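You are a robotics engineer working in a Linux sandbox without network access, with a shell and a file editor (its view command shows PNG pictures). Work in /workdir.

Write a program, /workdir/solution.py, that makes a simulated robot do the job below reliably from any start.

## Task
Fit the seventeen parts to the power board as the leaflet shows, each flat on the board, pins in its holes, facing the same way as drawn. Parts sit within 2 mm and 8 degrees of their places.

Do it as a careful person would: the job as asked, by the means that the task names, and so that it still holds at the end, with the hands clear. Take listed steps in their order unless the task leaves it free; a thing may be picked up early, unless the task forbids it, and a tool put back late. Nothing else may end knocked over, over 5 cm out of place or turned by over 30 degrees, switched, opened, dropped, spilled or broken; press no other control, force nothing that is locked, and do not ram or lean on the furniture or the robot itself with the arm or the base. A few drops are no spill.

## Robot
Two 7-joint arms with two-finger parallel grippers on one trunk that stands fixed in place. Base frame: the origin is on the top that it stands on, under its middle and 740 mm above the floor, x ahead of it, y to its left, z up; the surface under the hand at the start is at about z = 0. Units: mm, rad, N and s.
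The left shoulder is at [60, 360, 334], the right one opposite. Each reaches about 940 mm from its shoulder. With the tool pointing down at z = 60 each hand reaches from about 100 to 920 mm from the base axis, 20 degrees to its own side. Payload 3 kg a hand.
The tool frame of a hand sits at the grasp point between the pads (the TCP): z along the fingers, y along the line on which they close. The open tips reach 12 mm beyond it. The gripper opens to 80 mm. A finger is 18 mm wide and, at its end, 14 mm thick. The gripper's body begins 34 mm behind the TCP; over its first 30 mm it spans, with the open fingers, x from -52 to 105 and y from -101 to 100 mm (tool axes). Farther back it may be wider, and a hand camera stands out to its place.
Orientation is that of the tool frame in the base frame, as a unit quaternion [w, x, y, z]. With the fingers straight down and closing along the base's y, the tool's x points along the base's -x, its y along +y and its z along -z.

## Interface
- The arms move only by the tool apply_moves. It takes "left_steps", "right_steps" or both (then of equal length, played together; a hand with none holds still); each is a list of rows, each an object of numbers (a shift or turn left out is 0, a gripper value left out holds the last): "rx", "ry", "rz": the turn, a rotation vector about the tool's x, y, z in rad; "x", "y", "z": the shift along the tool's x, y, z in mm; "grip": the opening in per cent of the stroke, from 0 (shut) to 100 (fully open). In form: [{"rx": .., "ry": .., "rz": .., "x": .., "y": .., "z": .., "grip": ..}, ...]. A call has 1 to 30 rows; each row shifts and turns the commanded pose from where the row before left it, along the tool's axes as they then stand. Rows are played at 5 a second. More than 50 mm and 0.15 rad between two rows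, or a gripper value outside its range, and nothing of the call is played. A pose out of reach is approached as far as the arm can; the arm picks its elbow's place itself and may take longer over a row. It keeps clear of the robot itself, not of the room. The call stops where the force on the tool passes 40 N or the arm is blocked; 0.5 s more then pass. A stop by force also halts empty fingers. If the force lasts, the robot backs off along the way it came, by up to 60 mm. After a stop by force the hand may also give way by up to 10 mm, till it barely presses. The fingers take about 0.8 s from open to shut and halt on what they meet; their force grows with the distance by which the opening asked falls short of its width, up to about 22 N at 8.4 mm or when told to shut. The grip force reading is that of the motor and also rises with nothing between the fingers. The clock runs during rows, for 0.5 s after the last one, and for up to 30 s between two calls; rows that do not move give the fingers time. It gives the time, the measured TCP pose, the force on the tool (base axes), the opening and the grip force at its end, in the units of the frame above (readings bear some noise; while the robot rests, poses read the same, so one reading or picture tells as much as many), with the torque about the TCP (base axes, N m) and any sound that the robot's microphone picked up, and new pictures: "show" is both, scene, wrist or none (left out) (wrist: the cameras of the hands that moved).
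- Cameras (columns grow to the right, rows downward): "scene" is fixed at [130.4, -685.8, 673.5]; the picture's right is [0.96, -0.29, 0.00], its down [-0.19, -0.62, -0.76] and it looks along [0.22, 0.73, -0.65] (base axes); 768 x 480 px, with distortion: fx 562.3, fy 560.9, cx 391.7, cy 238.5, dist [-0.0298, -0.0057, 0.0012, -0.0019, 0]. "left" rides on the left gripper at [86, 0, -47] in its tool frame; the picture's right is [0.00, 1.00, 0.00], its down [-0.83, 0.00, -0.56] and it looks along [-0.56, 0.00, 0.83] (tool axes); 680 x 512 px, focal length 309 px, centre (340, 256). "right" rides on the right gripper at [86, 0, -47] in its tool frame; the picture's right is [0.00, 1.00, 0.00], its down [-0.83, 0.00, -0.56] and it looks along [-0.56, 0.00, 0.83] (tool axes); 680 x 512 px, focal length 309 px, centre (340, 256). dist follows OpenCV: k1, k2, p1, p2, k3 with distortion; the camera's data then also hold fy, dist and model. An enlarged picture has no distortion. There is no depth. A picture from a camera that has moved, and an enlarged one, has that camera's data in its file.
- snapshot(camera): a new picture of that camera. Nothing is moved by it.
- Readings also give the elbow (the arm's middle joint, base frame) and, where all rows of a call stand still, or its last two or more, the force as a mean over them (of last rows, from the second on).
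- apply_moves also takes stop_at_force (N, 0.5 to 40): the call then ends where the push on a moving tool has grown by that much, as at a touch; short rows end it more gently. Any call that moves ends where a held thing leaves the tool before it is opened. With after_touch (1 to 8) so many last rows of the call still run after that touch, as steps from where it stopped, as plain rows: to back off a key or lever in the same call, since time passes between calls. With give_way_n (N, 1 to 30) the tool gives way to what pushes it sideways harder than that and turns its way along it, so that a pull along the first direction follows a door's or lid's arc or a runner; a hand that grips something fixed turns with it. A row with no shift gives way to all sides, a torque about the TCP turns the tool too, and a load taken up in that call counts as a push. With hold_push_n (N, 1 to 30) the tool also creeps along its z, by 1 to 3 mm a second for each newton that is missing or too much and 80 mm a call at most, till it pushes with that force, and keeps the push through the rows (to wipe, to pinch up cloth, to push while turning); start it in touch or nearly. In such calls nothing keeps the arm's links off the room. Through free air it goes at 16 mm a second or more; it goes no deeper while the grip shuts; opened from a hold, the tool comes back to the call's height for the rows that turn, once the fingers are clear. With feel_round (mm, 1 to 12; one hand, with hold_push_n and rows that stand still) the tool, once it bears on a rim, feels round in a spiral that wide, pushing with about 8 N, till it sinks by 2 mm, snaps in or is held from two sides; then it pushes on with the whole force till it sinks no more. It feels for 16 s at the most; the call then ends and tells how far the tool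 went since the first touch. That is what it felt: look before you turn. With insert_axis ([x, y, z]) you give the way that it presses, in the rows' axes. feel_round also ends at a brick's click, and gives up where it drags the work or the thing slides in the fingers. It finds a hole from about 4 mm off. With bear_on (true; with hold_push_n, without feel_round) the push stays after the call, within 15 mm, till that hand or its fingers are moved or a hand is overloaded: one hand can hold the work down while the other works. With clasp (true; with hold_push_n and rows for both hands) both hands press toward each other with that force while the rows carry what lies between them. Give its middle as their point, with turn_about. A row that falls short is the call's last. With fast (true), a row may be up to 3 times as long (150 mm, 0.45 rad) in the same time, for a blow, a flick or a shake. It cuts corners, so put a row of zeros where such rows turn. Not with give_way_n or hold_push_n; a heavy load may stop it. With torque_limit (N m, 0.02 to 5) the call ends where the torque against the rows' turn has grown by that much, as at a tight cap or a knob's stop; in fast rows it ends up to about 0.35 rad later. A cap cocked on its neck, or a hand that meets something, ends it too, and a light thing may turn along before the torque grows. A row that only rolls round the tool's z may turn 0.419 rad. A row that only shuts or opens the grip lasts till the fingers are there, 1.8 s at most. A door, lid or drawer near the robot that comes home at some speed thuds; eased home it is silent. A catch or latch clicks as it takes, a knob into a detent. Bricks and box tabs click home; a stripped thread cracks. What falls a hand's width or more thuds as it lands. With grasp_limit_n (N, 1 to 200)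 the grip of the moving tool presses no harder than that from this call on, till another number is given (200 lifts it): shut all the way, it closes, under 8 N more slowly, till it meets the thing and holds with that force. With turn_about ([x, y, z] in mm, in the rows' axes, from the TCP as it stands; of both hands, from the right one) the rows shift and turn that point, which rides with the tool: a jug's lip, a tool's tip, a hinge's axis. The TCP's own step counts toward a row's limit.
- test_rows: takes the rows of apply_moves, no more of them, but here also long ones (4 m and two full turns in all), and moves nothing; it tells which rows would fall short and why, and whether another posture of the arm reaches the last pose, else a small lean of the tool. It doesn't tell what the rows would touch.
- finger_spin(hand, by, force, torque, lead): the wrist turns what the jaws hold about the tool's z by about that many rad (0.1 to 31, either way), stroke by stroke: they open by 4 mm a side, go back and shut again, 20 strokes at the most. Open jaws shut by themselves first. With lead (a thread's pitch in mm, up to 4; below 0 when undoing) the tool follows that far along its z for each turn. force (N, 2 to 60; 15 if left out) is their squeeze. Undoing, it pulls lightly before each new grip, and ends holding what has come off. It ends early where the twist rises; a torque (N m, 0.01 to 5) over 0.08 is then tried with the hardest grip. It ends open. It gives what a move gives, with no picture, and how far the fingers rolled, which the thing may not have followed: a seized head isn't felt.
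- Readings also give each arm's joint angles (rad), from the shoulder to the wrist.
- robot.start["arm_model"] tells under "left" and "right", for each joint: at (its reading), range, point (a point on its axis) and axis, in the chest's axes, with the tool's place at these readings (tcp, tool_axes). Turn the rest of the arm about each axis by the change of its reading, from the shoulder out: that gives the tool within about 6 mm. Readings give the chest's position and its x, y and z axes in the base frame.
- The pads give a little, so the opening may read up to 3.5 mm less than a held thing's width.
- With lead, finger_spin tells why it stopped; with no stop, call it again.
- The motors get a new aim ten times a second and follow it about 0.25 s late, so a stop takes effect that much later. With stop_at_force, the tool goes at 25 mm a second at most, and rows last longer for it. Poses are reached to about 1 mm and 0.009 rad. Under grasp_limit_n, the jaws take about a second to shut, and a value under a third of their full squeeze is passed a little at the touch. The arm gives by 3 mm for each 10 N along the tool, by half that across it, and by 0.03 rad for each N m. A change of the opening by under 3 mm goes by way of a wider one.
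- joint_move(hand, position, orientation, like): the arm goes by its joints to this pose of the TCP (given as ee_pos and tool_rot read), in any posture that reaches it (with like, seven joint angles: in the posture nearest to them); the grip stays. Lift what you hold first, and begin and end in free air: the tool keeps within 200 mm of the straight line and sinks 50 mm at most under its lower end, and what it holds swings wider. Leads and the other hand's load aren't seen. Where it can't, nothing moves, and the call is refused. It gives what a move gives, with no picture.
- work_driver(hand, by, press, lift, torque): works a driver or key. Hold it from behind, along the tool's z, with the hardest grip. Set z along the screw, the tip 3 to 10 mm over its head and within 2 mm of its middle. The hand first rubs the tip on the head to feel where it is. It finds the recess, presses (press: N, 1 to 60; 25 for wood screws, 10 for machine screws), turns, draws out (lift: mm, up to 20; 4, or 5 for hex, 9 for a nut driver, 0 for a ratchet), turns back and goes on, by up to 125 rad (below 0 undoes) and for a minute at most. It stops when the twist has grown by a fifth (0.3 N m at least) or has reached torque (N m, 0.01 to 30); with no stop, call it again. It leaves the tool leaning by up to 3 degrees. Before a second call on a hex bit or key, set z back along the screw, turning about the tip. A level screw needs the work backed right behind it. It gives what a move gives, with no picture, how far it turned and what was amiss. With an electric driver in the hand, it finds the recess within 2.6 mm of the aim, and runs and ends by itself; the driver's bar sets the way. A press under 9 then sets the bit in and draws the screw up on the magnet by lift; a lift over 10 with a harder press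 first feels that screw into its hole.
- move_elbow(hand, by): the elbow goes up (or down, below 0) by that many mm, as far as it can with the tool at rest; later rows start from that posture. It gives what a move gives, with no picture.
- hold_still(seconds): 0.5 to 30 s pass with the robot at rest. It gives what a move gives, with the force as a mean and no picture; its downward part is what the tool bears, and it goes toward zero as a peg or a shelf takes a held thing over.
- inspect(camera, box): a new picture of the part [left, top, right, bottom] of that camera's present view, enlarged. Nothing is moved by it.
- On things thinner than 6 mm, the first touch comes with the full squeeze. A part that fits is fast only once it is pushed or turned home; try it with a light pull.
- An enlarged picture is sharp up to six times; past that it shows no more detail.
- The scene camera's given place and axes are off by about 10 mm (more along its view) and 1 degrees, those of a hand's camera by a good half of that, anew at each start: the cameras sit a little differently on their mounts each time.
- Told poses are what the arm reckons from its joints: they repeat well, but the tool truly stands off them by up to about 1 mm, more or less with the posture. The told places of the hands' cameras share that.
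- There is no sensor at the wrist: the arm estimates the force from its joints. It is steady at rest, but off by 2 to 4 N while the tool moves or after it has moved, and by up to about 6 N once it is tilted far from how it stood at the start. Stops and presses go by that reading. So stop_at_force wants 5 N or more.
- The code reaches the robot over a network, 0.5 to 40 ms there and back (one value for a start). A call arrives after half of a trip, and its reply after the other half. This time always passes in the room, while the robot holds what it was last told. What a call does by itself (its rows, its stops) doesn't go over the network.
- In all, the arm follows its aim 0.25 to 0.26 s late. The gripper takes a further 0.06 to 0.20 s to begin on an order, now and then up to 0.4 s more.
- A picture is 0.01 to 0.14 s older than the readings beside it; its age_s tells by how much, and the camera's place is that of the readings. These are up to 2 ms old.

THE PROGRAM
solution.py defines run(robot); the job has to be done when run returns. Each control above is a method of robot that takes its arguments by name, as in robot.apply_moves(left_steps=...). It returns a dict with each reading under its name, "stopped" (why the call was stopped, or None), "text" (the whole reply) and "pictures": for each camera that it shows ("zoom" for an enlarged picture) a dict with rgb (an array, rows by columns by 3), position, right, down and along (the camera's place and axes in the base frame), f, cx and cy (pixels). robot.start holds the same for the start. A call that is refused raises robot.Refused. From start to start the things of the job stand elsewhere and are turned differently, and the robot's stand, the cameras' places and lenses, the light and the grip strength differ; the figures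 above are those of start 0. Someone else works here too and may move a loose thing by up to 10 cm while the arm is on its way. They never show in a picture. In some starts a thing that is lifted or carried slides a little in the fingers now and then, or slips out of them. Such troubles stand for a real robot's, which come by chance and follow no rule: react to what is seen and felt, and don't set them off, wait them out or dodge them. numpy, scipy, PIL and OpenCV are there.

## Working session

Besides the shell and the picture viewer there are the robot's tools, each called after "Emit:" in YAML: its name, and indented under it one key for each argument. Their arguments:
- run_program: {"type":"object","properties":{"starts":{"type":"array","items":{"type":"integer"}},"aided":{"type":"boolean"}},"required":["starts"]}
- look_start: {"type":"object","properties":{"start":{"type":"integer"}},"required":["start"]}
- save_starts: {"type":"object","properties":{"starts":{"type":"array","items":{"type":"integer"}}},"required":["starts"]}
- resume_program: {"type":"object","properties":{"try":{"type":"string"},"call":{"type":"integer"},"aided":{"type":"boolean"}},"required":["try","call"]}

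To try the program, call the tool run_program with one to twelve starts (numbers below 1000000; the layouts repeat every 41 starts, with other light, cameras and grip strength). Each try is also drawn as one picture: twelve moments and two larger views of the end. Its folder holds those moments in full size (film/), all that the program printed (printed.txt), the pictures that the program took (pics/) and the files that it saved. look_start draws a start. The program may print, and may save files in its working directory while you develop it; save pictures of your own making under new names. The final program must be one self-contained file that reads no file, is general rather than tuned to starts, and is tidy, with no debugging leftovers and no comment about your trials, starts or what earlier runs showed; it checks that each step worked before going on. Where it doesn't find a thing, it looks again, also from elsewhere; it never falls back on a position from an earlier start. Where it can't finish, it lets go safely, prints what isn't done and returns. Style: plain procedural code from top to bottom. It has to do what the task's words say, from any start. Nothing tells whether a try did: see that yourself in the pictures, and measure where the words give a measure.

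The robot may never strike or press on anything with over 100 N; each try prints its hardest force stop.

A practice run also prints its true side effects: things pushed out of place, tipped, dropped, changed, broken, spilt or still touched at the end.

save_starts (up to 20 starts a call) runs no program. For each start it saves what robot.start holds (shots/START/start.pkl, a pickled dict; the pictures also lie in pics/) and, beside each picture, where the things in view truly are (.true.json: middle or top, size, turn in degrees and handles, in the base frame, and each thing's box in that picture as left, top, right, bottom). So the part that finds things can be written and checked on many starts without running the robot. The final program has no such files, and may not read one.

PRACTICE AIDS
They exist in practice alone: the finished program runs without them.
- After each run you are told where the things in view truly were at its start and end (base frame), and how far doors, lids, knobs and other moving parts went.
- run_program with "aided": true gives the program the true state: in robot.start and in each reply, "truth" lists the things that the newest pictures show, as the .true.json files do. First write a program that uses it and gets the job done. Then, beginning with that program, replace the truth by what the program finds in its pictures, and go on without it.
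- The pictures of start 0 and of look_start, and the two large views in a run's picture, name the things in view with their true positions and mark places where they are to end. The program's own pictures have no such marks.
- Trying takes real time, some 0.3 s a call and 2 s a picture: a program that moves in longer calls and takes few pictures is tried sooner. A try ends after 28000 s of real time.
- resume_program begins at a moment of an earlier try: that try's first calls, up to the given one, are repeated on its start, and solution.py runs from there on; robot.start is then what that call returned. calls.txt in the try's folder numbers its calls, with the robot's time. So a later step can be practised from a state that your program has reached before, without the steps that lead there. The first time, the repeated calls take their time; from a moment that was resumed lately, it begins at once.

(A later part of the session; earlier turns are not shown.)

```bash
cd /workdir; cat src/30_models.py src/40_vision.py
```

```text
# ---------------------------------------------------------------- what the things look like

def holes_for(places):
    return np.array([(x + dx, y + dy, 0.0) for kind, x, y in places for dx, dy in PINS[kind]]).reshape(-1, 3)


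def block(paint, xs, ys, zs):
    """A box-shaped solid; a single number stands for a width about the middle."""
    return paint, grid(*[(-span / 2, span / 2) if np.isscalar(span) else span for span in (xs, ys, zs)])


def drum(paint, rings, centre=(0, 0), angles=np.arange(0, 360, 15)):
    """An upright round solid through rings given as radius and height."""
    return paint, np.array([(centre[0] + radius * np.cos(angle), centre[1] + radius * np.sin(angle), height)
                            for radius, height in rings for angle in np.radians(angles)])


def ring_piece(paint, first, last, half_depth, half_width):
    """The piece of the choke's upright ring between two angles from its top."""
    section = drum(paint, [(1, 0)], angles=np.arange(0, 360, 30))[1] * (half_depth, half_width, 0) + (7.6, 0, 0)
    ends = frame((0, 0, 14.25)) @ spin(1, np.radians([first - 90, last - 90]))
    return paint, apply(ends, section).reshape(-1, 3)


def cushion(paint, width, depth, zs, rim):
    """A box-shaped solid with its edges taken off."""
    inner = (width - 2 * rim, depth - 2 * rim, (zs[0] + rim, zs[1] - rim))
    spans = [(width, *inner[1:]), (inner[0], depth, inner[2]), (*inner[:2], zs)]
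    return paint, np.vstack([block(paint, *span)[1] for span in spans])


LEAFLET_LEAN = spin(1, 31 * DEGREE)
LEAFLET_DRAWINGS = [(90, 190, 202, 247), (-22, 67, 197, 250), (-202, -122, 205, 242), (70, 157, 97, 137),
                    (-42, 67, 105, 157), (-155, -75, 100, 137), (70, 157, 8, 32), (-45, 45, 32, 70), (-186, -85, 18, 79)]
SOLIDS = {
    "buzzer": [drum("black", [(8.5, 0), (8.5, 11.9)]), drum("any", [(1.6, 10), (1.6, 11.95)])],
    "white socket": [block("ivory", 22, 9.8, (0, 12.8)), block("dim ivory", 20.2, 8, (11, 12.85))],
    "red socket": [block("red", 14, 9.8, (0, 12.8)), block("dim red", 12.2, 8, (11, 12.85))],
    "terminal block": [block("green", 22.8, 12.9, (0, 17))]
    + [block("black", (x - 2.3, x + 2.3), (-6.5, -4), (2.9, 9.4)) for x in (-7.5, 0, 7.5)]
    + [drum("metal", [(2.7, 15), (2.7, 17.05)], (x, 0), np.arange(0, 360, 30)) for x in (-7.5, 0, 7.5)],
    "relay": [block("black", 15.5, 28.7, (0, 16.8)), block("white", 15.2, (9.6, 14.1), (15, 16.85)),
              block("print", 13, (-11, 7), (15, 16.85))],
    "choke": [block("cream", 22, 15.8, (0, 2.7))]
    + [ring_piece("enamel", first, first + 32, 2.8, 2.8) for first in (-32, 0, 148, 180)]
    + [ring_piece("copper", side + first, side + first + 31, 4.0, 6.5)
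       for side in (0, 180) for first in (31, 60, 89, 118)],
    "film capacitor": [block("yellow", 11.3, 25.8, (0, 20.9))],
    "transformer": [block("black", 30.9, 23.7, (0, 6.6)), block("black", 34.7, 11.9, (6.6, 31.4)),
                    cushion("yellow", 22.3, 25.4, (9, 28.3), 1.2), drum("dot", [(2.3, 25), (2.3, 28.4)], (-6, 10.2))],
    "can capacitor": [drum("blue", [(10.2, 0), (11, 1.1), (11, 30.6), (10, 32)]),
                      drum("metal", [(8.7, 30), (8.7, 32.05)]),
                      drum("stripe", [(11.08, 4.9), (11.08, 30.7), (10.1, 32.1), (6.4, 4.9), (6.4, 32.1)],
                           angles=np.linspace(-119, -61, 5))],
    "heat sink": [block("metal", 34, 2.8, (0, 37.8)), block("black", 10, (-5.5, 0), (6, 15))]
    + [block("metal", (x - 0.65, x + 0.65), 13.7, (0, 37.8)) for x in (-16.9, -12.75, -8.6, 8.6, 12.75, 16.9)],
    "board": [block("black", 280, 156, (-24, -8)), block("board", 236, 144, (-12, 0))],
    "pad": [block("metal", 166, 159, (-18, -8)), block("foam", 160, 153, (-13, 0))],
    "leaflet": [(paint, apply(LEAFLET_LEAN, corners)) for paint, corners in [block("paper", (0, 1), 424, (3, 305))]
                + [block("drawing", (-0.2, 0.5), span[:2], span[2:]) for span in LEAFLET_DRAWINGS]],
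}
TELLING_PAINTS = {"pin": 2.5, "dot": 3.0, "white": 2.0, "stripe": 2.0}
ROUND_KINDS = ("buzzer", "can capacitor")
POLAR_KINDS = ("terminal block", "relay", "transformer", "can capacitor", "heat sink")
SIZES = {kind: np.ptp(np.vstack([corners for _, corners in SOLIDS[kind]]), axis=0) for kind in SOLIDS}
MIDDLES = {kind: np.array([0, 0, SIZES[kind][2] / 2 * (kind in PINS)]) for kind in SOLIDS}

# Boxes that the hands keep out of, in each thing's own axes.
BOUNDS = {kind: [(frame(MIDDLES[kind]), SIZES[kind] / 2, 0.0)] for kind in PINS}
BOUNDS["board"] = [box((-140, 140), (-78, 78), (-24, -8)), box((-125, 125), (-72, 72), (-12, 0))]
BOUNDS["board"] += [box((side * 108, side * 125), (-72, 72), (0, 2)) for side in (1, -1)]
BOUNDS["board"] += [box((x - 2.5, x + 2.5), (y - 2.5, y + 2.5), (-8, -4.2), margin=2.5)
                    for x, y in grid((-132, 132), (-68, 68))]
BOUNDS["pad"] = [box((-83, 83), (-79.5, 79.5), (-18, -8)), box((-80, 80), (-76.5, 76.5), (-18, 0))]
BOUNDS["leaflet"] = [box((0, 3), (-212, 212), (0, 305), LEAFLET_LEAN), box((0, 190), (-212, 212), (0, 2))]

# For each paint: the hue and how far it strays (degrees), then the ranges of saturation and of brightness.
PAINTS = {
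    "any": (0, 180, 0.0, 1.0, 0.0, 99.0), "pin": (0, 180, 0.0, 1.0, 0.0, 99.0),
    "table": (0, 180, 0.0, 0.07, 0.62, 1.2), "foam": (352, 12, 0.2, 0.48, 0.6, 2.5),
    "board": (152, 12, 0.3, 1.0, 0.5, 1.6), "paper": (0, 180, 0.0, 0.25, 0.8, 3.0),
    "drawing": (140, 25, 0.22, 1.0, 0.15, 2.0), "metal": (0, 180, 0.0, 0.25, 0.1, 9.0),
    "black": (0, 180, 0.0, 0.3, 0.0, 0.85), "print": (0, 180, 0.0, 0.25, 0.0, 9.0),
    "white": (0, 180, 0.0, 0.2, 1.15, 9.0), "ivory": (42, 36, 0.11, 0.22, 0.8, 9.0),
    "cream": (35, 22, 0.14, 0.35, 0.45, 9.0), "red": (3, 10, 0.55, 1.0, 0.5, 9.0),
    "dot": (3, 10, 0.55, 1.0, 0.5, 9.0), "green": (116, 20, 0.34, 1.0, 0.4, 9.0),
    "yellow": (44, 8, 0.48, 1.0, 0.5, 9.0), "blue": (224, 14, 0.36, 1.0, 0.3, 9.0),
    "dim ivory": (42, 60, 0.06, 0.35, 0.2, 9.0), "dim red": (3, 12, 0.5, 1.0, 0.05, 1.4),
    "copper": (22, 13, 0.4, 1.0, 0.12, 9.0), "enamel": (132, 25, 0.28, 1.0, 0.12, 9.0),
    "stripe": (0, 180, 0.0, 0.2, 0.8, 9.0),
}
PAINT_NAMES = list(PAINTS)
PAINT_WORTH = np.float32([{"any": 0, "pin": 0, "metal": 0.15, "print": 0.5}.get(name, 1) for name in PAINTS])
GROUND_BRIGHTNESS = {"table": 1.0, "foam": 1.75, "board": 0.95}


def sphere_points(count):
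    """Directions spread evenly over the sphere."""
    height, angle = (np.arange(count) + 0.5) * 2 / count - 1, np.arange(count) * np.pi * (3 - 5 ** 0.5)
    return np.c_[np.sqrt(1 - height ** 2) * np.cos(angle), np.sqrt(1 - height ** 2) * np.sin(angle), height]


DIRECTIONS = sphere_points(400)


def build_model(kind):
    """Points spread over the faces and along the edges of a thing's solids, and the planes that bound them."""
    pins = [drum("pin", [(0.55, 1), (0.55, -3.3), (0.1, -PIN_LENGTH)], pin, np.arange(0, 360, 45))
            for pin in PINS.get(kind, [])]
    spacing = 0.6 if kind in PINS else 4.0
    planes, faces, edges = [], [], []
    for paint, corners in SOLIDS[kind] + pins:
        hull, weight = ConvexHull(corners), TELLING_PAINTS.get(paint, 1)
        planes.append(np.unique(hull.equations.round(5), axis=0))
        triangles, normals = corners[hull.simplices], hull.equations[:, :3]
        sides = triangles[:, 1:] - triangles[:, :1]
        areas = np.cumsum(length(np.cross(sides[:, 0], sides[:, 1])) / 2)
        chosen = np.searchsorted(areas, np.arange(spacing ** 2, areas[-1], 3 * spacing ** 2 / weight))
        shares = np.outer(np.arange(len(chosen)), (0.7548777, 0.5698403)) % 1
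        shares = np.where(shares.sum(1, keepdims=True) > 1, 1 - shares, shares)
        points = triangles[chosen, 0] + np.einsum("ni,nij->nj", shares, sides[chosen])
        faces.append(np.c_[points, normals[chosen], np.full(len(chosen), PAINT_NAMES.index(paint))])
        for (one, corner), two in np.ndenumerate(hull.neighbors):
            bend = normals[one] @ normals[two]
            if one < two and {"drawing": 1, "print": 1, "stripe": 0.5}.get(paint, -1) < bend < 0.9999:
                start, end = np.delete(triangles[one], corner, 0)
                count = round(length(end - start) * weight / spacing)
                edges += [np.r_[start + (end - start) * (index + 0.5) / count, unit(end - start), normals[one],
                                normals[two], bend < 0.6] for index in range(count)]
    body = np.vstack([corners for _, corners in SOLIDS[kind]])
    edges = np.array(edges)
    body = np.vstack([body[ConvexHull(body).vertices], edges[edges[:, 2] >= 0][::len(edges) // 70 + 1, :3]])
    return SimpleNamespace(planes=np.vstack(planes), starts=np.cumsum([0] + [len(own) for own in planes[:-1]]),
                           faces=np.vstack(faces), edges=edges, body=body, spacing=spacing, sketches={},
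                           tips=np.reshape([(*pin, -PIN_LENGTH) for pin in PINS.get(kind, [])], (-1, 3)))


def in_sight(model, points, eye):
    """Which of the points no solid of the model hides from the eye."""
    rates = unit(eye - points) @ model.planes[:, :3].T + 1e-9
    reach = -(points @ model.planes[:, :3].T + model.planes[:, 3] + 0.02) / rates
    enter = np.maximum.reduceat(np.where(rates < 0, reach, 0), model.starts, 1)
    leave = np.minimum.reduceat(np.where(rates > 0, reach, np.inf), model.starts, 1)
    return (np.maximum(enter, 0) >= leave).all(1)


def outline(model, eye):
    """The edge points that show from the eye, each with its direction."""
    toward = eye - model.edges[:, :3]
    one, two = (model.edges[:, 6:9] * toward).sum(1) > 0, (model.edges[:, 9:12] * toward).sum(1) > 0
    edges = model.edges[(one != two) | (one & (model.edges[:, 12] > 0)), :6]
    return edges[in_sight(model, edges[:, :3], eye)]


def sketch(model, eye, count):
    """So many points on the edges and on the faces that show from the eye, with their whole length and area."""
    edges = outline(model, eye)
    faces = model.faces[((eye - model.faces[:, :3]) * model.faces[:, 3:6]).sum(1) > 0]
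    faces = faces[in_sight(model, faces[:, :3], eye)]
    lengths = np.cumsum(length(np.cross(edges[:, 3:6], unit(eye - edges[:, :3])))) * model.spacing
    # A face that is seen at a glancing angle mirrors what is behind it, so its paint counts for little.
    areas = np.cumsum(np.maximum((faces[:, 3:6] * unit(eye - faces[:, :3])).sum(1) - 0.25, 0)) * 4.5 * model.spacing ** 2
    shares = (np.arange(count) + 0.5) / count
    edges, faces = edges[np.searchsorted(lengths, shares * lengths[-1])], faces[np.searchsorted(areas, shares * areas[-1])]
    return np.c_[edges, faces[:, :3], faces[:, 6], np.tile((lengths[-1], areas[-1]), (count, 1))].astype(np.float32).T


# ---------------------------------------------------------------- pictures

def camera_of(picture):
    return picture.tool @ cell.mounts[picture.hand]


def pixels(picture, points):
    """Where the points show in the picture."""
    local = apply(inverse(camera_of(picture)), points)
    return local[..., :2] / np.maximum(local[..., 2:], 1.0) * picture.focal + picture.centre


def rays(picture, places):
    """The directions, in the base frame, in which the picture's pixels look; each is 1 deep."""
    flat = (np.asarray(places, float) - picture.centre) / picture.focal
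    return np.concatenate([flat, np.ones_like(flat[..., :1])], -1) @ camera_of(picture)[:3, :3].T


def on_level(picture, places, height):
    """The points at that height that the pixels show."""
    eye, directions = camera_of(picture)[:3, 3], rays(picture, places)
    return eye + directions * (height - eye[2]) / np.minimum(directions[..., 2:], -1e-3)


def take_picture(hand, point=None, span=0.0):
    """A picture from the hand's camera: its whole view, or enlarged so that it is span high round the point."""
    picture = SimpleNamespace(hand=hand, tool=tool(hand), opening=width_of(hand), focal=309.0, centre=(340, 256))
    if point is None:
        shot = cell.robot.snapshot(camera=hand)["pictures"][hand]
    else:
        depth = apply(inverse(camera_of(picture)), point)[2]
        half = np.array([340, 256]) * np.clip(picture.focal * span / depth / 512, 1 / 6, 0.99)
        middle = np.clip(pixels(picture, point), half, (680, 512) - half)
        shot = cell.robot.inspect(camera=hand, box=np.r_[middle - half, middle + half].tolist())["pictures"]["zoom"]
    picture.rgb, picture.focal, picture.centre = shot["rgb"], shot["f"], np.array([shot["cx"], shot["cy"]]) - 0.5
    return picture


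def backdrop(view, things):
    """For each pixel, the paint and the distance of the nearest known thing: table, fixture, part or robot."""
    rows, columns = view.rgb.shape[:2]
    places = np.stack(np.meshgrid(np.arange(columns), np.arange(rows)), -1)
    eye, directions = camera_of(view)[:3, 3], unit(rays(view, places)).astype(np.float32)
    distance = eye[2] / np.maximum(-directions[..., 2], 1e-3)
    paints = np.full((rows, columns), PAINT_NAMES.index("table"))
    solids = [(paint, thing.pose, corners) for thing in things for paint, corners in SOLIDS[thing.kind]
              if thing.kind not in PINS]
    boxes = [(thing.pose @ pose, half, 0.7) for thing in things if thing.kind in PINS
             for pose, half, _ in BOUNDS[thing.kind]]
    boxes += [(view.tool @ pose, half, margin + 0.5) for pose, half, margin in finger_boxes(view.opening)]
    boxes += [(pose, half, 0.85 * margin) for pose, half, margin in furniture()[2:] if margin < 100]
    solids += [("any", pose, grid(*zip(-half - margin, half + margin))) for pose, half, margin in boxes]
    for paint, pose, corners in solids:
        corners = apply(pose, corners)
        spots = pixels(view, corners)
        (left, top), (right, bottom) = np.clip([spots.min(0), spots.max(0) + 2], 0, (columns, rows)).astype(int)
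        if left < right and top < bottom:
            window = np.s_[top:bottom, left:right]
            planes = np.unique(ConvexHull(corners - eye).equations.round(4), axis=0).astype(np.float32)
            rates = np.moveaxis(directions[window] @ planes[:, :3].T, 2, 0) + 1e-9
            reach = -planes[:, 3, None, None] / rates
            enter = np.where(rates < 0, reach, 0).max(0)
            hit = (enter > 0) & (enter < np.where(rates > 0, reach, np.inf).min(0)) & (enter < distance[window])
            distance[window][hit], paints[window][hit] = enter[hit], PAINT_NAMES.index(paint)
    return paints, distance


def paint_misses(colours, shade):
    """How far each pixel's colour is from each paint; from 1 on, it is not that paint, even in that deep a shade."""
    hue, saturation, brightness = cv2.split(cv2.cvtColor(colours, cv2.COLOR_RGB2HSV))
    level = np.log(brightness + 0.02)
    misses = []
    for own_hue, stray, pale, deep, dark, light in PAINTS.values():
        miss = np.maximum(float(np.log(dark * shade + 1e-3)) - level, level - float(np.log(light))) / 0.25
        miss = np.maximum(miss, np.maximum(pale - saturation, saturation - deep) / 0.12)
        misses.append(np.maximum(miss, (np.abs(np.abs(np.abs(hue - own_hue) - 180) - 180) - stray) / 10))
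< truncated lines 244-277 >
...w.rgb / cell.tints[picture.hand]).astype(np.float32)
    expected = np.array([GROUND_BRIGHTNESS.get(name, 0) for name in PAINTS])[view.paints]
    if (expected > 0).mean() > 0.05:
        colours /= np.float32(np.quantile(colours.max(2)[expected > 0] / expected[expected > 0], 0.55) + 1e-3)
    misses = paint_misses(cv2.GaussianBlur(colours, (0, 0), 0.7), 0.4 if lenient else 1.0)
    matches = np.maximum(1 - misses, 0)
    bare = np.take_along_axis(matches, view.paints[None], 0)
    evidence = matches * (1 - bare) - (1 - matches) * np.clip(misses / 3, bare, 1)
    view.evidence = np.minimum(evidence, PAINT_WORTH[:, None, None])
    borders = cv2.morphologyEx(view.paints.astype(np.uint8), cv2.MORPH_GRADIENT, np.ones((5, 5)))
    busy = (borders > 0) | ~np.isin(view.paints, [PAINT_NAMES.index(name) for name in ("table", "foam")])
    field = edge_field(colours) * np.where(busy, 0.9 if lenient else 0.5, 1).astype(np.float32)[..., None]
    blurred = [cv2.GaussianBlur(field, (0, 0), blur) * blur * 2.6 for blur in (4.0, 2.0, 1.0)]
    view.fields = [field / np.maximum(length(field), 1)[..., None] for field in blurred]
    view.colours = colours
    return view


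# ---------------------------------------------------------------- matching models to pictures

def agreement(kind, poses, views, level):
    """How well the views agree with a thing in each pose, and the most that they could; level 0 is rough, 3 exact."""
    model, middle = cell.models[kind], MIDDLES[kind]
    scores, ideal = np.zeros(len(poses)), np.zeros(len(poses))
    for view in views:
        local = inverse(camera_of(view)) @ poses
        eyes = -np.einsum("nij,ni->nj", local[:, :3, :3], local[:, :3, 3])
        if level == 3:
            drawn = np.array([sketch(model, eye, 500) for eye in eyes])
        else:
            used, which = np.unique(((eyes - middle) @ DIRECTIONS.T).argmax(1), return_inverse=True)
            for index in set(used) - set(model.sketches):
                model.sketches[index] = sketch(model, middle + 400 * model.spacing * DIRECTIONS[index], 120)
            drawn = np.array([model.sketches[index][:, ::3 - level] for index in used])[which]
        turn, shift = local[:, :3, :3].astype(np.float32), local[:, :3, 3:].astype(np.float32)
        edges, along, faces = turn @ drawn[:, :3] + shift, turn @ drawn[:, 3:6], turn @ drawn[:, 6:9] + shift
        (edge_spots, edge_seen), (face_spots, face_seen) = spots_of(view, edges), spots_of(view, faces)
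        right, down = (along[:, :2] * edges[:, 2:] - edges[:, :2] * along[:, 2:]).swapaxes(0, 1)
        field = view.fields[min(level, 2)].reshape(-1, 2).take(edge_spots, 0)
        lined = (field[..., 0] * (right ** 2 - down ** 2) + field[..., 1] * 2 * right * down) / (right ** 2 + down ** 2 + 1e-9)
        paints = drawn[:, 9].astype(np.int32)
        painted = view.evidence.take(paints * view.paints.size + face_spots)
        edge_weight, face_weight = drawn[:, 10, 0], drawn[:, 11, 0] * 0.15 / model.spacing
        scores += edge_weight * ((lined - 0.25) * edge_seen).mean(1) + face_weight * (painted * face_seen).mean(1)
        shown = 0.3 + 0.7 * np.maximum(edge_seen.mean(1), face_seen.mean(1))
        ideal += shown * (0.75 * edge_weight + face_weight * PAINT_WORTH[paints].mean(1))
    return scores / len(views), ideal / len(views)


def spots_of(view, points):
    """The pixel numbers of points given in the camera's axes, and whether they are in the view and not hidden."""
    rows, columns = view.paints.shape
    scale = np.float32(view.focal) / np.maximum(points[:, 2], 1)
    column = (points[:, 0] * scale + np.float32(view.centre[0] + 0.5)).astype(np.int32)
    row = (points[:, 1] * scale + np.float32(view.centre[1] + 0.5)).astype(np.int32)
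    inside = (column > 0) & (column < columns) & (row > 0) & (row < rows)
    spots = (row * columns + column) * inside
    return spots, inside & ((points ** 2).sum(1) < (view.distance.take(spots) + 5) ** 2)


def map_ground():
    """Notes the least and the greatest height of the ground near each mm: for bodies, and for pins, which sink in."""
    heights = np.zeros((2400, 1000), np.uint8)
    tops = [apply(plate.pose @ pose, half * [(1, 1, 1), (1, -1, 1), (-1, -1, 1), (-1, 1, 1)])
            for plate in cell.fixtures[:3] for pose, half, _ in BOUNDS[plate.kind]]
    for corners in sorted(tops, key=lambda corners: corners[:, 2].mean()):
        cv2.fillConvexPoly(heights, np.int32(np.round(corners[:, :2] + (200, 1200))), round(corners[:, 2].mean()))
    pierced = heights * (heights != FOAM_TOP)
    for board in cell.fixtures[:1]:
        columns, rows = np.int32(np.round(apply(board.pose, board.holes)[:, :2] + (200, 1200))).T
        pierced[rows, columns] = 0
    cell.ground = np.array([[cv2.erode(layer, np.ones((size, size))), cv2.dilate(heights, np.ones((5, 5)))]
                            for layer, size in ((heights, 5), (pierced, 15))])


def ground_at(points, layer=0):
    columns, rows = np.moveaxis(np.clip(points[..., :2] + (200.5, 1200.5), 0, (999, 2399)).astype(int), -1, 0)
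    return cell.ground[layer].reshape(2, -1).take(rows * 1000 + columns, 1)


def lowered(kind, poses):
    """The poses moved up or down until the part touches what is under it."""
    if kind not in PINS:
        return poses
    body, pins = apply(poses, cell.models[kind].body), apply(poses, cell.models[kind].tips)
    rises = np.maximum((ground_at(body) - body[..., 2]).max(-1), (ground_at(pins, 1) - pins[..., 2]).max(-1))
    poses = poses.copy()
    poses[:, 2, 3] += np.clip(0, *rises)
    return poses


def nudged(kind, poses, changes):
    """The poses shifted and turned about the thing's middle, along the base's axes."""
    result = frame(turn=changes[..., 3:]) @ poses
    result[..., :3, 3] += apply(poses, MIDDLES[kind]) + changes[..., :3] - apply(result, MIDDLES[kind])
    return result


def levelled(kind, pose):
    """The pose turned onto the side of the part that it is nearest to lying on."""
    up = pose[:3, np.abs(pose[2, :3]).argmax()]
    axis = np.cross(up * np.sign(up[2]), (0, 0, 1))
    return nudged(kind, pose, np.r_[0, 0, 0, unit(axis) * np.arcsin(length(axis))])


def mismatch(kind, poses, pose):
    """The distance of the middles and the angle between poses, where a half turn that changes nothing doesn't count."""
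    first, second = poses @ frame(MIDDLES[kind]), pose @ frame(MIDDLES[kind])
    distance, angle = apart(first, second)
    if kind == "buzzer":
        angle = np.arccos(np.clip(first[..., :3, 2] @ second[:3, 2], -1, 1))
    elif kind not in POLAR_KINDS:
        angle = np.minimum(angle, apart(first, second @ spin(2, np.pi))[1])
    return distance, angle


def quality_of(kind, pose, views):
    return np.divide(*agreement(kind, pose[None], views, 3))[0]


def lead_of(kind, poses, scores):
    """By how much the best pose beats those that are turned otherwise."""
    return scores.max() - scores[mismatch(kind, poses, poses[scores.argmax()])[1] > 0.5].max(initial=0)


def best_of(kind, poses, views):
    return poses[agreement(kind, poses, views, 3)[0].argmax()]


def best_few(kind, poses, scores, count, distance, angle):
    """The best poses that differ from each other by the distance or the angle."""
    poses, kept = poses[np.argsort(-scores)[:1500]], []
    while len(poses) and len(kept) < count:
        kept.append(poses[0])
        distances, angles = mismatch(kind, poses, poses[0])
        poses = poses[(distances > distance) | (angles > angle)]
    return np.array(kept)


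def climb(kind, poses, views, level, spread, rounds, resting=True):
    """Improves each pose by trying ever smaller random changes."""
    for index in range(rounds):
        changes = cell.random.normal(size=(len(poses), 24, 6)) * spread * 0.8 ** index
        changes *= cell.random.random(changes.shape) < 0.6
        changes[:, 0] = 0
        tried = nudged(kind, poses[:, None], changes).reshape(-1, 4, 4)
        tried = lowered(kind, tried) if resting else tried
        scores = agreement(kind, tried, views, level)[0].reshape(len(poses), -1)
        poses = tried.reshape(len(poses), -1, 4, 4)[np.arange(len(poses)), scores.argmax(1)]
    return poses, scores.max(1)


def search(kind, seeds, views, spread, resting=True):
    """The few poses near the seeds that agree best with the views."""
    seeds = lowered(kind, seeds) if resting else seeds
    poses = best_few(kind, seeds, agreement(kind, seeds, views, 0)[0], 24, 2.5 * spread[0], 0.45)
    poses = best_few(kind, *climb(kind, poses, views, 0, spread, 4, resting), 10, spread[0], 0.25)
    poses = best_few(kind, *climb(kind, poses, views, 1, spread * 0.5, 5, resting), 4, spread[0], 0.25)
    return best_few(kind, *climb(kind, poses, views, 2, spread * 0.25, 4, False), 3, spread[0], 0.25)


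def polish(kind, pose, views, slack=(3, 3, 3, 0.2, 0.2, 0.2), reaches=(3, 2, 1.5, 1, 1)):
    """Draws the model's edges onto the nearest edges in the views; slack is how far the given pose may be off."""
    model, total, steps = cell.models[kind], np.zeros(6), np.arange(-7, 7.1, 0.5)
    outlines = [outline(model, apply(inverse(pose), camera_of(view)[:3, 3])) for view in views]
    for reach in reaches:
        normal = np.diag(1 / np.square(slack))
        pull = -normal @ total
        for view, edges in zip(views, outlines):
            if not hasattr(view, "slopes"):
                view.slopes = slopes(view.colours, 0.7)
            points = apply(pose, edges[:, :3])
            spots = pixels(view, points)
            across = unit(pixels(view, apply(pose, edges[:, :3] + 0.1 * edges[:, 3:])) - spots) @ [(0, 1), (-1, 0)]
            line = (spots[:, None] + steps[:, None] * across[:, None]).astype(np.float32)
            right, down = (cv2.remap(slope, line, None, cv2.INTER_CUBIC) for slope in view.slopes)
            cosine, sine = across.T[:, :, None, None]
            strength = np.maximum(length(right * cosine + down * sine) - length(down * cosine - right * sine), 0)
            before, here, after = strength[:, :-2], strength[:, 1:-1], strength[:, 2:]
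            worth = (here > before) * (here >= after) * here ** 2 / (here ** 2 + 6) * np.exp(-(steps[1:-1] / reach) ** 2 / 2)
            at = np.arange(len(points)), worth.argmax(1)
            offsets = steps[1:-1][at[1]] + 0.25 * (after - before)[at] / np.maximum((2 * here - before - after)[at], 1e-6)
            weights = worth[at] * spots_of(view, apply(inverse(camera_of(view)), points).T[None])[1][0] * 0.5
            moves = np.stack([((pixels(view, points + 0.1 * axis) - spots) * across).sum(1) * 10 for axis in np.eye(3)], 1)
            rates = np.c_[moves, np.cross(points - apply(pose, MIDDLES[kind]), moves)]
            normal += rates.T @ (rates * weights[:, None])
            pull += rates.T @ (np.clip(offsets, -8, 8) * weights)
        change = np.linalg.solve(normal, pull)
        pose, total = nudged(kind, pose, change), total + change
    return pose


def quarter_turns(kind):
    """The ways to turn a part onto another of its sides."""
    turns = frame(turn=Rotation.create_group("O").as_rotvec())
    return np.concatenate([turns @ roll for roll in spin(2, np.radians((0, 30, 60) if kind in ROUND_KINDS else (0,)))])


def view_merits(kind, pose, views):
    """Each view's agreement with the pose, and the most that it could be, where each view may be off by about a mm."""
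    shifted = [polish(kind, pose, [view], (0.1, 0.1, 0.1, 1e-3, 1e-3, 1e-3), (3, 2, 1)) for view in views]
    return [np.mean(agreement(kind, np.array([pose, own]), [view], 3), 1) for own, view in zip(shifted, views)]


def rolled_can(pose, views, trust=0.0):
    """A can's pose rolled to where its pins show and where blue is lacking on its side and top rim, and its lead."""
    kind, angles = "can capacitor", np.radians(np.arange(-180, 180, 4))
    rings = [((0, -11, height), (0, -1, 0), 0.4, 1) for height in (10, 24)] + [((0, -9.8, 32), (0, 0, 1), 0.2, 2)]
    scores = -trust * np.minimum(np.abs(angles), 1)
    for view in views:
        poses = polish(kind, pose, [view], (0.5, 0.5, 0.5, 1e-3, 1e-3, 1e-3), (5, 3, 2, 1)) @ spin(2, angles)
        local, blue = inverse(camera_of(view)) @ poses, 0
        for place, normal, glancing, weight in rings:
            points = apply(local, place)
            (spots,), (seen,) = spots_of(view, points.T[None])
            facing = np.clip(3 * (-(unit(points) * (local[:, :3, :3] @ normal)).sum(1) - glancing), 0, 1)
            blue += weight * facing * seen * view.evidence[PAINT_NAMES.index("blue")].take(spots)
        scores += (agreement(kind, poses, [view], 3)[0] - sum(np.roll(blue, by) for by in range(-7, 8))) / len(views)
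    poses = pose @ spin(2, angles)
    return poses[scores.argmax()], lead_of(kind, poses, scores)


def fit_part(kind, views, point, reach=10.0, guess=None):
    """The part of that kind near the point as the views show it, with its score and its lead over other poses."""
    middle, turns = frame(MIDDLES[kind]), quarter_turns(kind)
    spread = np.array([2.5, 2.5, 2.5, 0.2, 0.2, 0.2])
    rests = (spin(2, np.radians((0, 22, 45, 68)))[:, None] @ turns).reshape(-1, 4, 4) @ inverse(middle)
    steps = np.linspace(-reach, reach, int(reach / 2.5) + 1)
    seeds = (frame(point + grid(steps, steps, [0]))[:, None] @ rests).reshape(-1, 4, 4)
    poses = [polish(kind, pose, views) for pose in [*search(kind, seeds, views, spread), guess] if pose is not None]
    best = best_of(kind, np.array(poses), views)
    alike = np.abs(np.abs(turns[:, :3, :3]) @ SIZES[kind] - SIZES[kind]).max(1) < 5.5
    alike = np.abs(turns[:, 2, 2]) > 0.9 if kind in ROUND_KINDS else alike
    flips, scores = climb(kind, best @ middle @ turns[alike] @ inverse(middle), views, 2, spread * 0.3, 3, False)
    others = [*best_few(kind, flips, scores, 4, 3, 0.4), *lowered(kind, levelled(kind, best)[None])]
    poses = np.array(poses + [polish(kind, pose, views) for pose in others])
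    merits = np.array([view_merits(kind, pose, views) for pose in poses])
    scores, ideal = merits.mean(1).T
    hovers = np.abs(lowered(kind, poses) - poses)[:, 2, 3]
    scores -= np.clip(hovers - 2, 0, 5) * 0.05 * ideal
    index = scores.argmax()
    pose, lead = poses[index], lead_of(kind, poses, scores)
    if kind == "can capacitor":
        pose, own_lead = rolled_can(pose, views)
        lead = min(own_lead, scores[index] - scores[poses[:, :3, 2] @ pose[:3, 2] < 0.9].max(initial=0))
    shares = sorted(np.divide(*merits[index].T))
    quality = np.mean(shares + shares[1:2]) if len(views) > 2 else np.mean(shares + shares[:1]) * (len(views) / 2) ** 2
    if hovers[index] < 4:
        pose = polish(kind, lowered(kind, pose[None])[0], views, (1, 1, 0.06, 0.05, 0.05, 0.05), (3, 2, 1.5, 1))
    return SimpleNamespace(kind=kind, pose=pose, score=scores[index], quality=quality, lead=lead, doubt=0.5, place=None,
                           checked=False, laid=0)
```

```bash
cd /workdir; sed -n 72,125p src/40_vision.py; cat src/50_look.py
```

```text
    misses = []
    for own_hue, stray, pale, deep, dark, light in PAINTS.values():
        miss = np.maximum(float(np.log(dark * shade + 1e-3)) - level, level - float(np.log(light))) / 0.25
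        miss = np.maximum(miss, np.maximum(pale - saturation, saturation - deep) / 0.12)
        misses.append(np.maximum(miss, (np.abs(np.abs(np.abs(hue - own_hue) - 180) - 180) - stray) / 10))
    return np.maximum(np.array(misses, np.float32), 0)


def slopes(colours, blur):
    """The colours' slopes along the columns and the rows, in units of the picture's grain."""
    smooth = np.log(cv2.GaussianBlur(colours, (0, 0), blur) + 0.3)
    across, down = cv2.Scharr(smooth, -1, 1, 0, scale=1 / 32), cv2.Scharr(smooth, -1, 0, 1, scale=1 / 32)
    grain = 1.5 * np.median(np.sqrt((across ** 2 + down ** 2).sum(2))[::3, ::3]) + 0.004
    return across / grain, down / grain


def edge_field(colours):
    """The thin edges of a picture: their strength times the cosine and the sine of twice their angle."""
    across, down = slopes(colours, 0.7)
    field = np.dstack([(down ** 2 - across ** 2).sum(2), -2 * (across * down).sum(2)])
    strength, angle = np.sqrt(length(field)), np.arctan2(-field[..., 1], -field[..., 0]) / 2
    thin = cv2.Canny(*[np.int16(100 * strength * wave(angle)) for wave in (np.cos, np.sin)], 80, 160, L2gradient=True)
    return (unit(field) * ((thin > 0) * strength ** 2 / (strength ** 2 + 2.0))[..., None]).astype(np.float32)


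def prepare(picture, things, point=None, reach=50.0, grain=0.4, lenient=False):
    """A piece of the picture round the point, with its edges and with what speaks for and against each paint."""
    view = SimpleNamespace(**vars(picture))
    if point is not None:
        scale = picture.focal / apply(inverse(camera_of(picture)), point)[2]
        limits = np.array(picture.rgb.shape[1::-1])
        low = np.clip(pixels(picture, point) - reach * scale, 0, limits - 24).astype(int)
        high = np.clip(pixels(picture, point) + reach * scale, low + 24, limits).astype(int)
        zoom = min(1 / (scale * grain), 1.0)
        view.rgb = cv2.resize(picture.rgb[low[1]:high[1], low[0]:high[0]].astype(np.float32), None, fx=zoom, fy=zoom,
                              interpolation=cv2.INTER_AREA)
        view.focal, view.centre = picture.focal * zoom, (picture.centre - low + 0.5) * zoom - 0.5
    view.paints, view.distance = backdrop(view, things)
    colours = (view.rgb / cell.tints[picture.hand]).astype(np.float32)
    expected = np.array([GROUND_BRIGHTNESS.get(name, 0) for name in PAINTS])[view.paints]
    if (expected > 0).mean() > 0.05:
        colours /= np.float32(np.quantile(colours.max(2)[expected > 0] / expected[expected > 0], 0.55) + 1e-3)
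    misses = paint_misses(cv2.GaussianBlur(colours, (0, 0), 0.7), 0.4 if lenient else 1.0)
    matches = np.maximum(1 - misses, 0)
    bare = np.take_along_axis(matches, view.paints[None], 0)
    evidence = matches * (1 - bare) - (1 - matches) * np.clip(misses / 3, bare, 1)
    view.evidence = np.minimum(evidence, PAINT_WORTH[:, None, None])
    borders = cv2.morphologyEx(view.paints.astype(np.uint8), cv2.MORPH_GRADIENT, np.ones((5, 5)))
    busy = (borders > 0) | ~np.isin(view.paints, [PAINT_NAMES.index(name) for name in ("table", "foam")])
    field = edge_field(colours) * np.where(busy, 0.9 if lenient else 0.5, 1).astype(np.float32)[..., None]
    blurred = [cv2.GaussianBlur(field, (0, 0), blur) * blur * 2.6 for blur in (4.0, 2.0, 1.0)]
    view.fields = [field / np.maximum(length(field), 1)[..., None] for field in blurred]
    view.colours = colours
    return view
# ---------------------------------------------------------------- looking

def hands_for(point):
    """The hands in the order in which they suit a place; the one at work is favoured."""
    def unease(hand):
        working = apart(tool(hand), links(hand, PARKED)[6])[0] > 10
        return abs(length(point[:2] - (60, 360 * SIDE[hand])) - 500) - 150 * working
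    return sorted(HANDS, key=unease)


def look(hand, point, span, distance, judge, target=None):
    """Takes the camera to the reachable view of the point that the judge likes best, and takes a picture."""
    heading = np.arctan2(-tool(hand)[0, 1], tool(hand)[1, 1])
    yaw, tilt, right, down, stretch = grid(np.radians(np.arange(0, 360, 30)), np.radians((0, 17, 34)), (-0.45, 0, 0.45),
                                           (-0.35, -0.05), (1.0, 1.5)).T
    goals = spin(2, heading + yaw) @ FINGERS_DOWN @ spin(1, tilt)
    cameras = goals @ cell.mounts[hand]
    toward = -(cameras[:, :3, :3] @ unit(np.c_[right, down, np.ones_like(right)])[..., None])[..., 0]
    goals[:, :3, 3] = point + toward * distance * stretch[:, None] - cameras[:, :3, 3]
    shift, turn = apart(goals, tool(hand))
    boxes, sight = obstacles(), point + toward[:, None] * np.geomspace(14, distance, 14)[:, None]
    hidden = np.clip(8 - point_gaps(sight, obstacles(target)).min((1, 2)), 0, 8) / 8
    fingered = np.maximum(down + span / 2 / (distance * stretch) - 0.3, 0)
    costs = judge(goals, toward) + 0.5 * turn + shift / 500 + 3 * hidden + 8 * fingered + 2 * (stretch - 1)
    for batch in np.array_split(np.argsort(costs), 12):
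        batch = batch[box_gaps(goals[batch], hand_boxes(width_of(hand)), boxes).min(1) > 18]
        if len(batch):
            joints, effort = postures(hand, goals[batch], boxes)
            for index in np.argsort(effort + costs[batch])[:2]:
                if np.isfinite(effort[index]) and go(hand, joints[index]):
                    return take_picture(hand, point, span)
    return None


def fresh_view(point, pictures, height, gap):
    """A judge that likes views from that high an angle which lie the gap away from those of the pictures."""
    def judge(goals, toward):
        costs = 3 * np.abs(np.arcsin(np.clip(toward[:, 2], -1, 1)) - height)
        for picture in pictures:
            between = np.arccos(np.clip(toward @ unit(camera_of(picture)[:3, 3] - point), -1, 1))
            costs += 6 * np.maximum(gap - between, 0)
        return costs
    return judge


def hole_matches(picture, plate, shift, reach):
    """For each hole in the picture, how much the board or pad round its expected place looks like one, every 0.25 mm."""
    half = int((reach + 3) * 4)
    offsets = np.dstack([*np.meshgrid(*[np.arange(-half, half + 1) / 4] * 2), np.zeros((2 * half + 1,) * 2)]) + shift
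    radius = np.hypot(*np.mgrid[-12:13, -12:13]) / 4
    pattern = np.select([radius < 1.1, radius < 2.3], [0, 1], 0.25 if plate.kind == "board" else 1)
    pattern, red, matches = cv2.GaussianBlur(np.float32(pattern), (0, 0), 1.2), np.float32(picture.rgb[..., 0]), {}
    for index, hole in enumerate(plate.holes):
        if np.all(np.abs(pixels(picture, apply(plate.pose, hole + shift)) - (340, 256)) < (328, 244)):
            flat = cv2.remap(red, np.float32(pixels(picture, apply(plate.pose, offsets + hole))), None, cv2.INTER_CUBIC)
            matches[index] = cv2.matchTemplate(flat, pattern, cv2.TM_CCOEFF_NORMED)
    return matches


def peak(match):
    """The offset in mm of a match's best place from its middle, and its height."""
    row, column = np.add(np.unravel_index(match[1:-1, 1:-1].argmax(), match[1:-1, 1:-1].shape), 1)
    fine = [(after - before) / 2 / max(2 * here - before - after, abs(after - before), 1e-6)
            for before, here, after in (match[row, column - 1:column + 2], match[row - 1:row + 2, column])]
    return np.r_[(np.add((column, row), fine) - len(match) // 2) / 4, 0], match[row, column]


def find_holes(picture, plate, reach):
    """The holes that show in the picture: their places on the board or pad, and in the picture."""
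    matches = hole_matches(picture, plate, np.zeros(3), reach)
    if len(matches) < 2:
        return np.zeros((0, 3)), np.zeros((0, 2))
    votes = sum(cv2.dilate(np.maximum(match, 0) ** 4, np.ones((5, 5))) for match in matches.values())
    shift = peak(cv2.GaussianBlur(votes, (0, 0), 2))[0]
    peaks = {index: peak(match) for index, match in hole_matches(picture, plate, shift, 2.5).items()}
    good = [index for index in peaks if peaks[index][1] > 0.65]
    seen = plate.holes[good] + shift + np.reshape([peaks[index][0] for index in good], (-1, 3))
    return plate.holes[good], pixels(picture, apply(plate.pose, seen))


def calibrate(hand, guess):
    """Finds how the hand's camera sits, and the board's pose as this arm reckons it, from views of the holes."""
    def assume(values):
        cell.mounts[hand] = CAMERA_MOUNT @ frame(values[:3], values[3:6])
        board.pose = guess @ frame(values[6:9], values[9:12])

    def errors(values):
        assume(values)
        # For each picture, the tool truly stands a little off its reading.
        strays = values[12:].reshape(-1, 3)
        misses = [np.arcsinh(pixels(picture, apply(board.pose, holes) + stray) - spots).ravel()
                  for (picture, holes, spots), stray in zip(found, strays)]
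        return np.concatenate(misses + [values / np.r_[4, 4, 9, [0.01] * 3, 30, 30, 0.1, 5e-4, 5e-4, 0.1, [0.7] * 12]])

    def judge(goals, toward):
        costs = 3 * np.abs(toward[:, 2] - 0.93)
        for picture in pictures:
            costs += 4 * np.maximum(1.1 - apart(goals, picture.tool)[1], 0)
            costs += np.abs(goals[:, 2, 2] - picture.tool[2, 2]) < 0.08
        return costs

    pictures, found, values = [], [], np.zeros(24)
    board = cell.boards[hand] = SimpleNamespace(kind="board", pose=guess, holes=holes_for(PLACES))
    while len(found) < 4 and len(pictures) < 9:
        picture, sightings = look(hand, guess[:3, 3], 190, 240, judge), []
        if picture is None:
            break
        pictures.append(picture)
        # The camera may sit far off along its view, and the holes then seem to lie wider or closer.
        for depth in (0,) if found else range(-24, 25, 8):
            assume(values + depth * np.eye(24)[2])
            sightings.append(find_holes(picture, board, 24))
        holes, spots = max(sightings, key=lambda sighting: len(sighting[0]))
        if len(holes) >= 14:
            found.append((picture, holes, spots))
            values = least_squares(errors, values, x_scale="jac").x
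        assume(values)
    return len(found) >= 3


def fit_holes(picture, plate, slack):
    """The pose of the board or pad as its holes in the picture give it, and how many of them bear that out."""
    def errors(change):
        misses = pixels(picture, apply(nudged(plate.kind, plate.pose, change), holes)) - spots
        return np.r_[misses.ravel(), change / slack]

    holes, spots = find_holes(picture, plate, 3 * slack[0])
    fit = least_squares(errors, np.zeros(6), loss="soft_l1", f_scale=0.7, x_scale=slack)
    count = (length(fit.fun[:-6].reshape(-1, 2)) < 1.5).sum()
    return nudged(plate.kind, plate.pose, fit.x * (count > 1)), count


def fit_fixture(kind, views, about, xs, ys, yaws):
    """The best fit of a fixture among level poses about the given one."""
    choices = grid(xs, ys, [0], [0], [0], np.radians(yaws))
    poses = search(kind, about @ frame(choices[:, :3], choices[:, 3:]), views, np.array([10, 10, 0, 0, 0, 0.08]))
    pose = polish(kind, poses[0], views, (9, 9, 0.01, 1e-5, 1e-5, 0.1))
    return SimpleNamespace(kind=kind, pose=pose, holes=holes_for(PLACES if kind == "board" else []),
                           doubt=3.0 if kind == "leaflet" else 0.5)


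def is_over(pad, points, margin=0.0):
    return np.all(np.abs(apply(inverse(pad.pose), points))[..., :2] < np.add((80, 76.5), margin), -1)


def find_pad(hand, pad):
    """Finds just where a foam pad lies now, since it slides easily, and which kit's holes it has."""
    centre, steps = np.r_[pad.pose[:2, 3], FOAM_TOP], range(-100, 101, 20)
    picture = look(hand, centre, 250, 250, fresh_view(centre, [], 70 * DEGREE, 0))
    if picture is None:
        return
    view = prepare(picture, [thing for thing in cell.fixtures if thing is not pad], centre, 1000, 1.2)
    rough = fit_fixture("pad", [view], frame(centre, turn_of(pad.pose) * (0, 0, 1)), steps, steps, range(-36, 37, 12))
    kits = [SimpleNamespace(kind="pad", pose=rough.pose, holes=holes_for(kit)) for kit in KITS]
    poses, counts = zip(*[fit_holes(picture, kit, (3, 3, 0.1, 1e-4, 1e-4, 0.03)) for kit in kits])
    if max(counts) > 5:
        shift = poses[np.argmax(counts)] @ inverse(pad.pose)
        for thing in [part for part in cell.parts if is_over(pad, middle_of(part))] + [pad]:
            thing.pose = shift @ thing.pose
        pad.holes = kits[np.argmax(counts)].holes
        map_ground()


def find_pads_near(hand, point):
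    for pad in cell.fixtures[1:3]:
        if is_over(pad, point, 45):
            find_pad(hand, pad)


def wide_picture(hand, y):
    """A picture of the whole table from high up; it also gives the colour cast of the hand's camera."""
    joints, effort = postures(hand, (frame((330, y, 400)) @ FINGERS_DOWN @ spin(1, 14 * DEGREE))[None], obstacles())
    if np.isfinite(effort[0]):
        go(hand, joints[0])
    picture = take_picture(hand)
    colours = cv2.blur(picture.rgb[:330, 120:560].astype(np.float32), (5, 5))[::3, ::3].reshape(-1, 3) + 1
    usual = np.median(colours, 0)
    for _ in range(4):
        usual = np.median(colours[np.argsort(length(np.log(colours / usual)))[:len(colours) // 3]], 0)
    cell.tints[hand] = usual
    return picture


def fit_board(pictures):
    views = [prepare(picture, []) for picture in pictures]
    return fit_fixture("board", views, frame((0, 0, BOARD_TOP)), range(140, 520, 20), range(-660, 661, 20),
                       range(-120, -59, 12))


def fit_surroundings(pictures, board):
    """Finds the foam pad on each side of the board and the leaflet behind it."""
    views = [prepare(picture, [board]) for picture in pictures]
    under, level = frame([(*board.pose[:2, 3], height) for height in (0, FOAM_TOP)])
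    things = [fit_fixture("pad", views, level, range(-120, 121, 20), side * np.arange(200, 381, 20), range(-126, -53, 12))
              for side in (1, -1)]
    things.append(fit_fixture("leaflet", views, under, range(90, 260, 15), range(-160, 161, 20), range(-24, 25, 6)))
    cell.fixtures = [board] + things
    map_ground()


def set_up():
    """Finds the board, the pads and the leaflet and calibrates both cameras; tells whether that worked."""
    cell.unknown = [box((150, 700), (-1200, 1200), (0, 290))]
    for hand in HANDS:
        draw_back(hand)
    pictures = [wide_picture("right", -150)]
    board = fit_board(pictures)
    pictures.append(wide_picture("right", np.clip(board.pose[1, 3] - 130, -630, 0)))
    fit_surroundings(pictures, fit_board(pictures))
    board = cell.fixtures[0]
    cell.wall = board.pose[0, 3] + 395
    cell.unknown = [box((150, 900), (board.pose[1, 3] + 610, 1500), (0, 200))]
    if not calibrate("right", board.pose) or not calibrate("left", cell.boards["right"].pose):
        return False
    pictures.append(wide_picture("left", np.clip(board.pose[1, 3] + 130, -120, 60)))
    board.pose = frame((cell.boards["left"].pose - cell.boards["right"].pose)[:3, 3] / 2) @ cell.boards["right"].pose
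    fit_surroundings(pictures, board)
    return True


def look_over(point, span=250, height=75 * DEGREE):
    """Two steep pictures of the table round a point, from one hand."""
    for hand in hands_for(point):
        pictures = []
        for _ in range(2):
            fresh = fresh_view(point, pictures, height, 32 * DEGREE)
            picture = look(hand, point, span, 300, lambda goals, toward: fresh(goals, toward) + 2 * goals[:, 0, 1] ** 2)
            pictures += [picture] * (picture is not None)
        if pictures:
            return pictures
    return []
```

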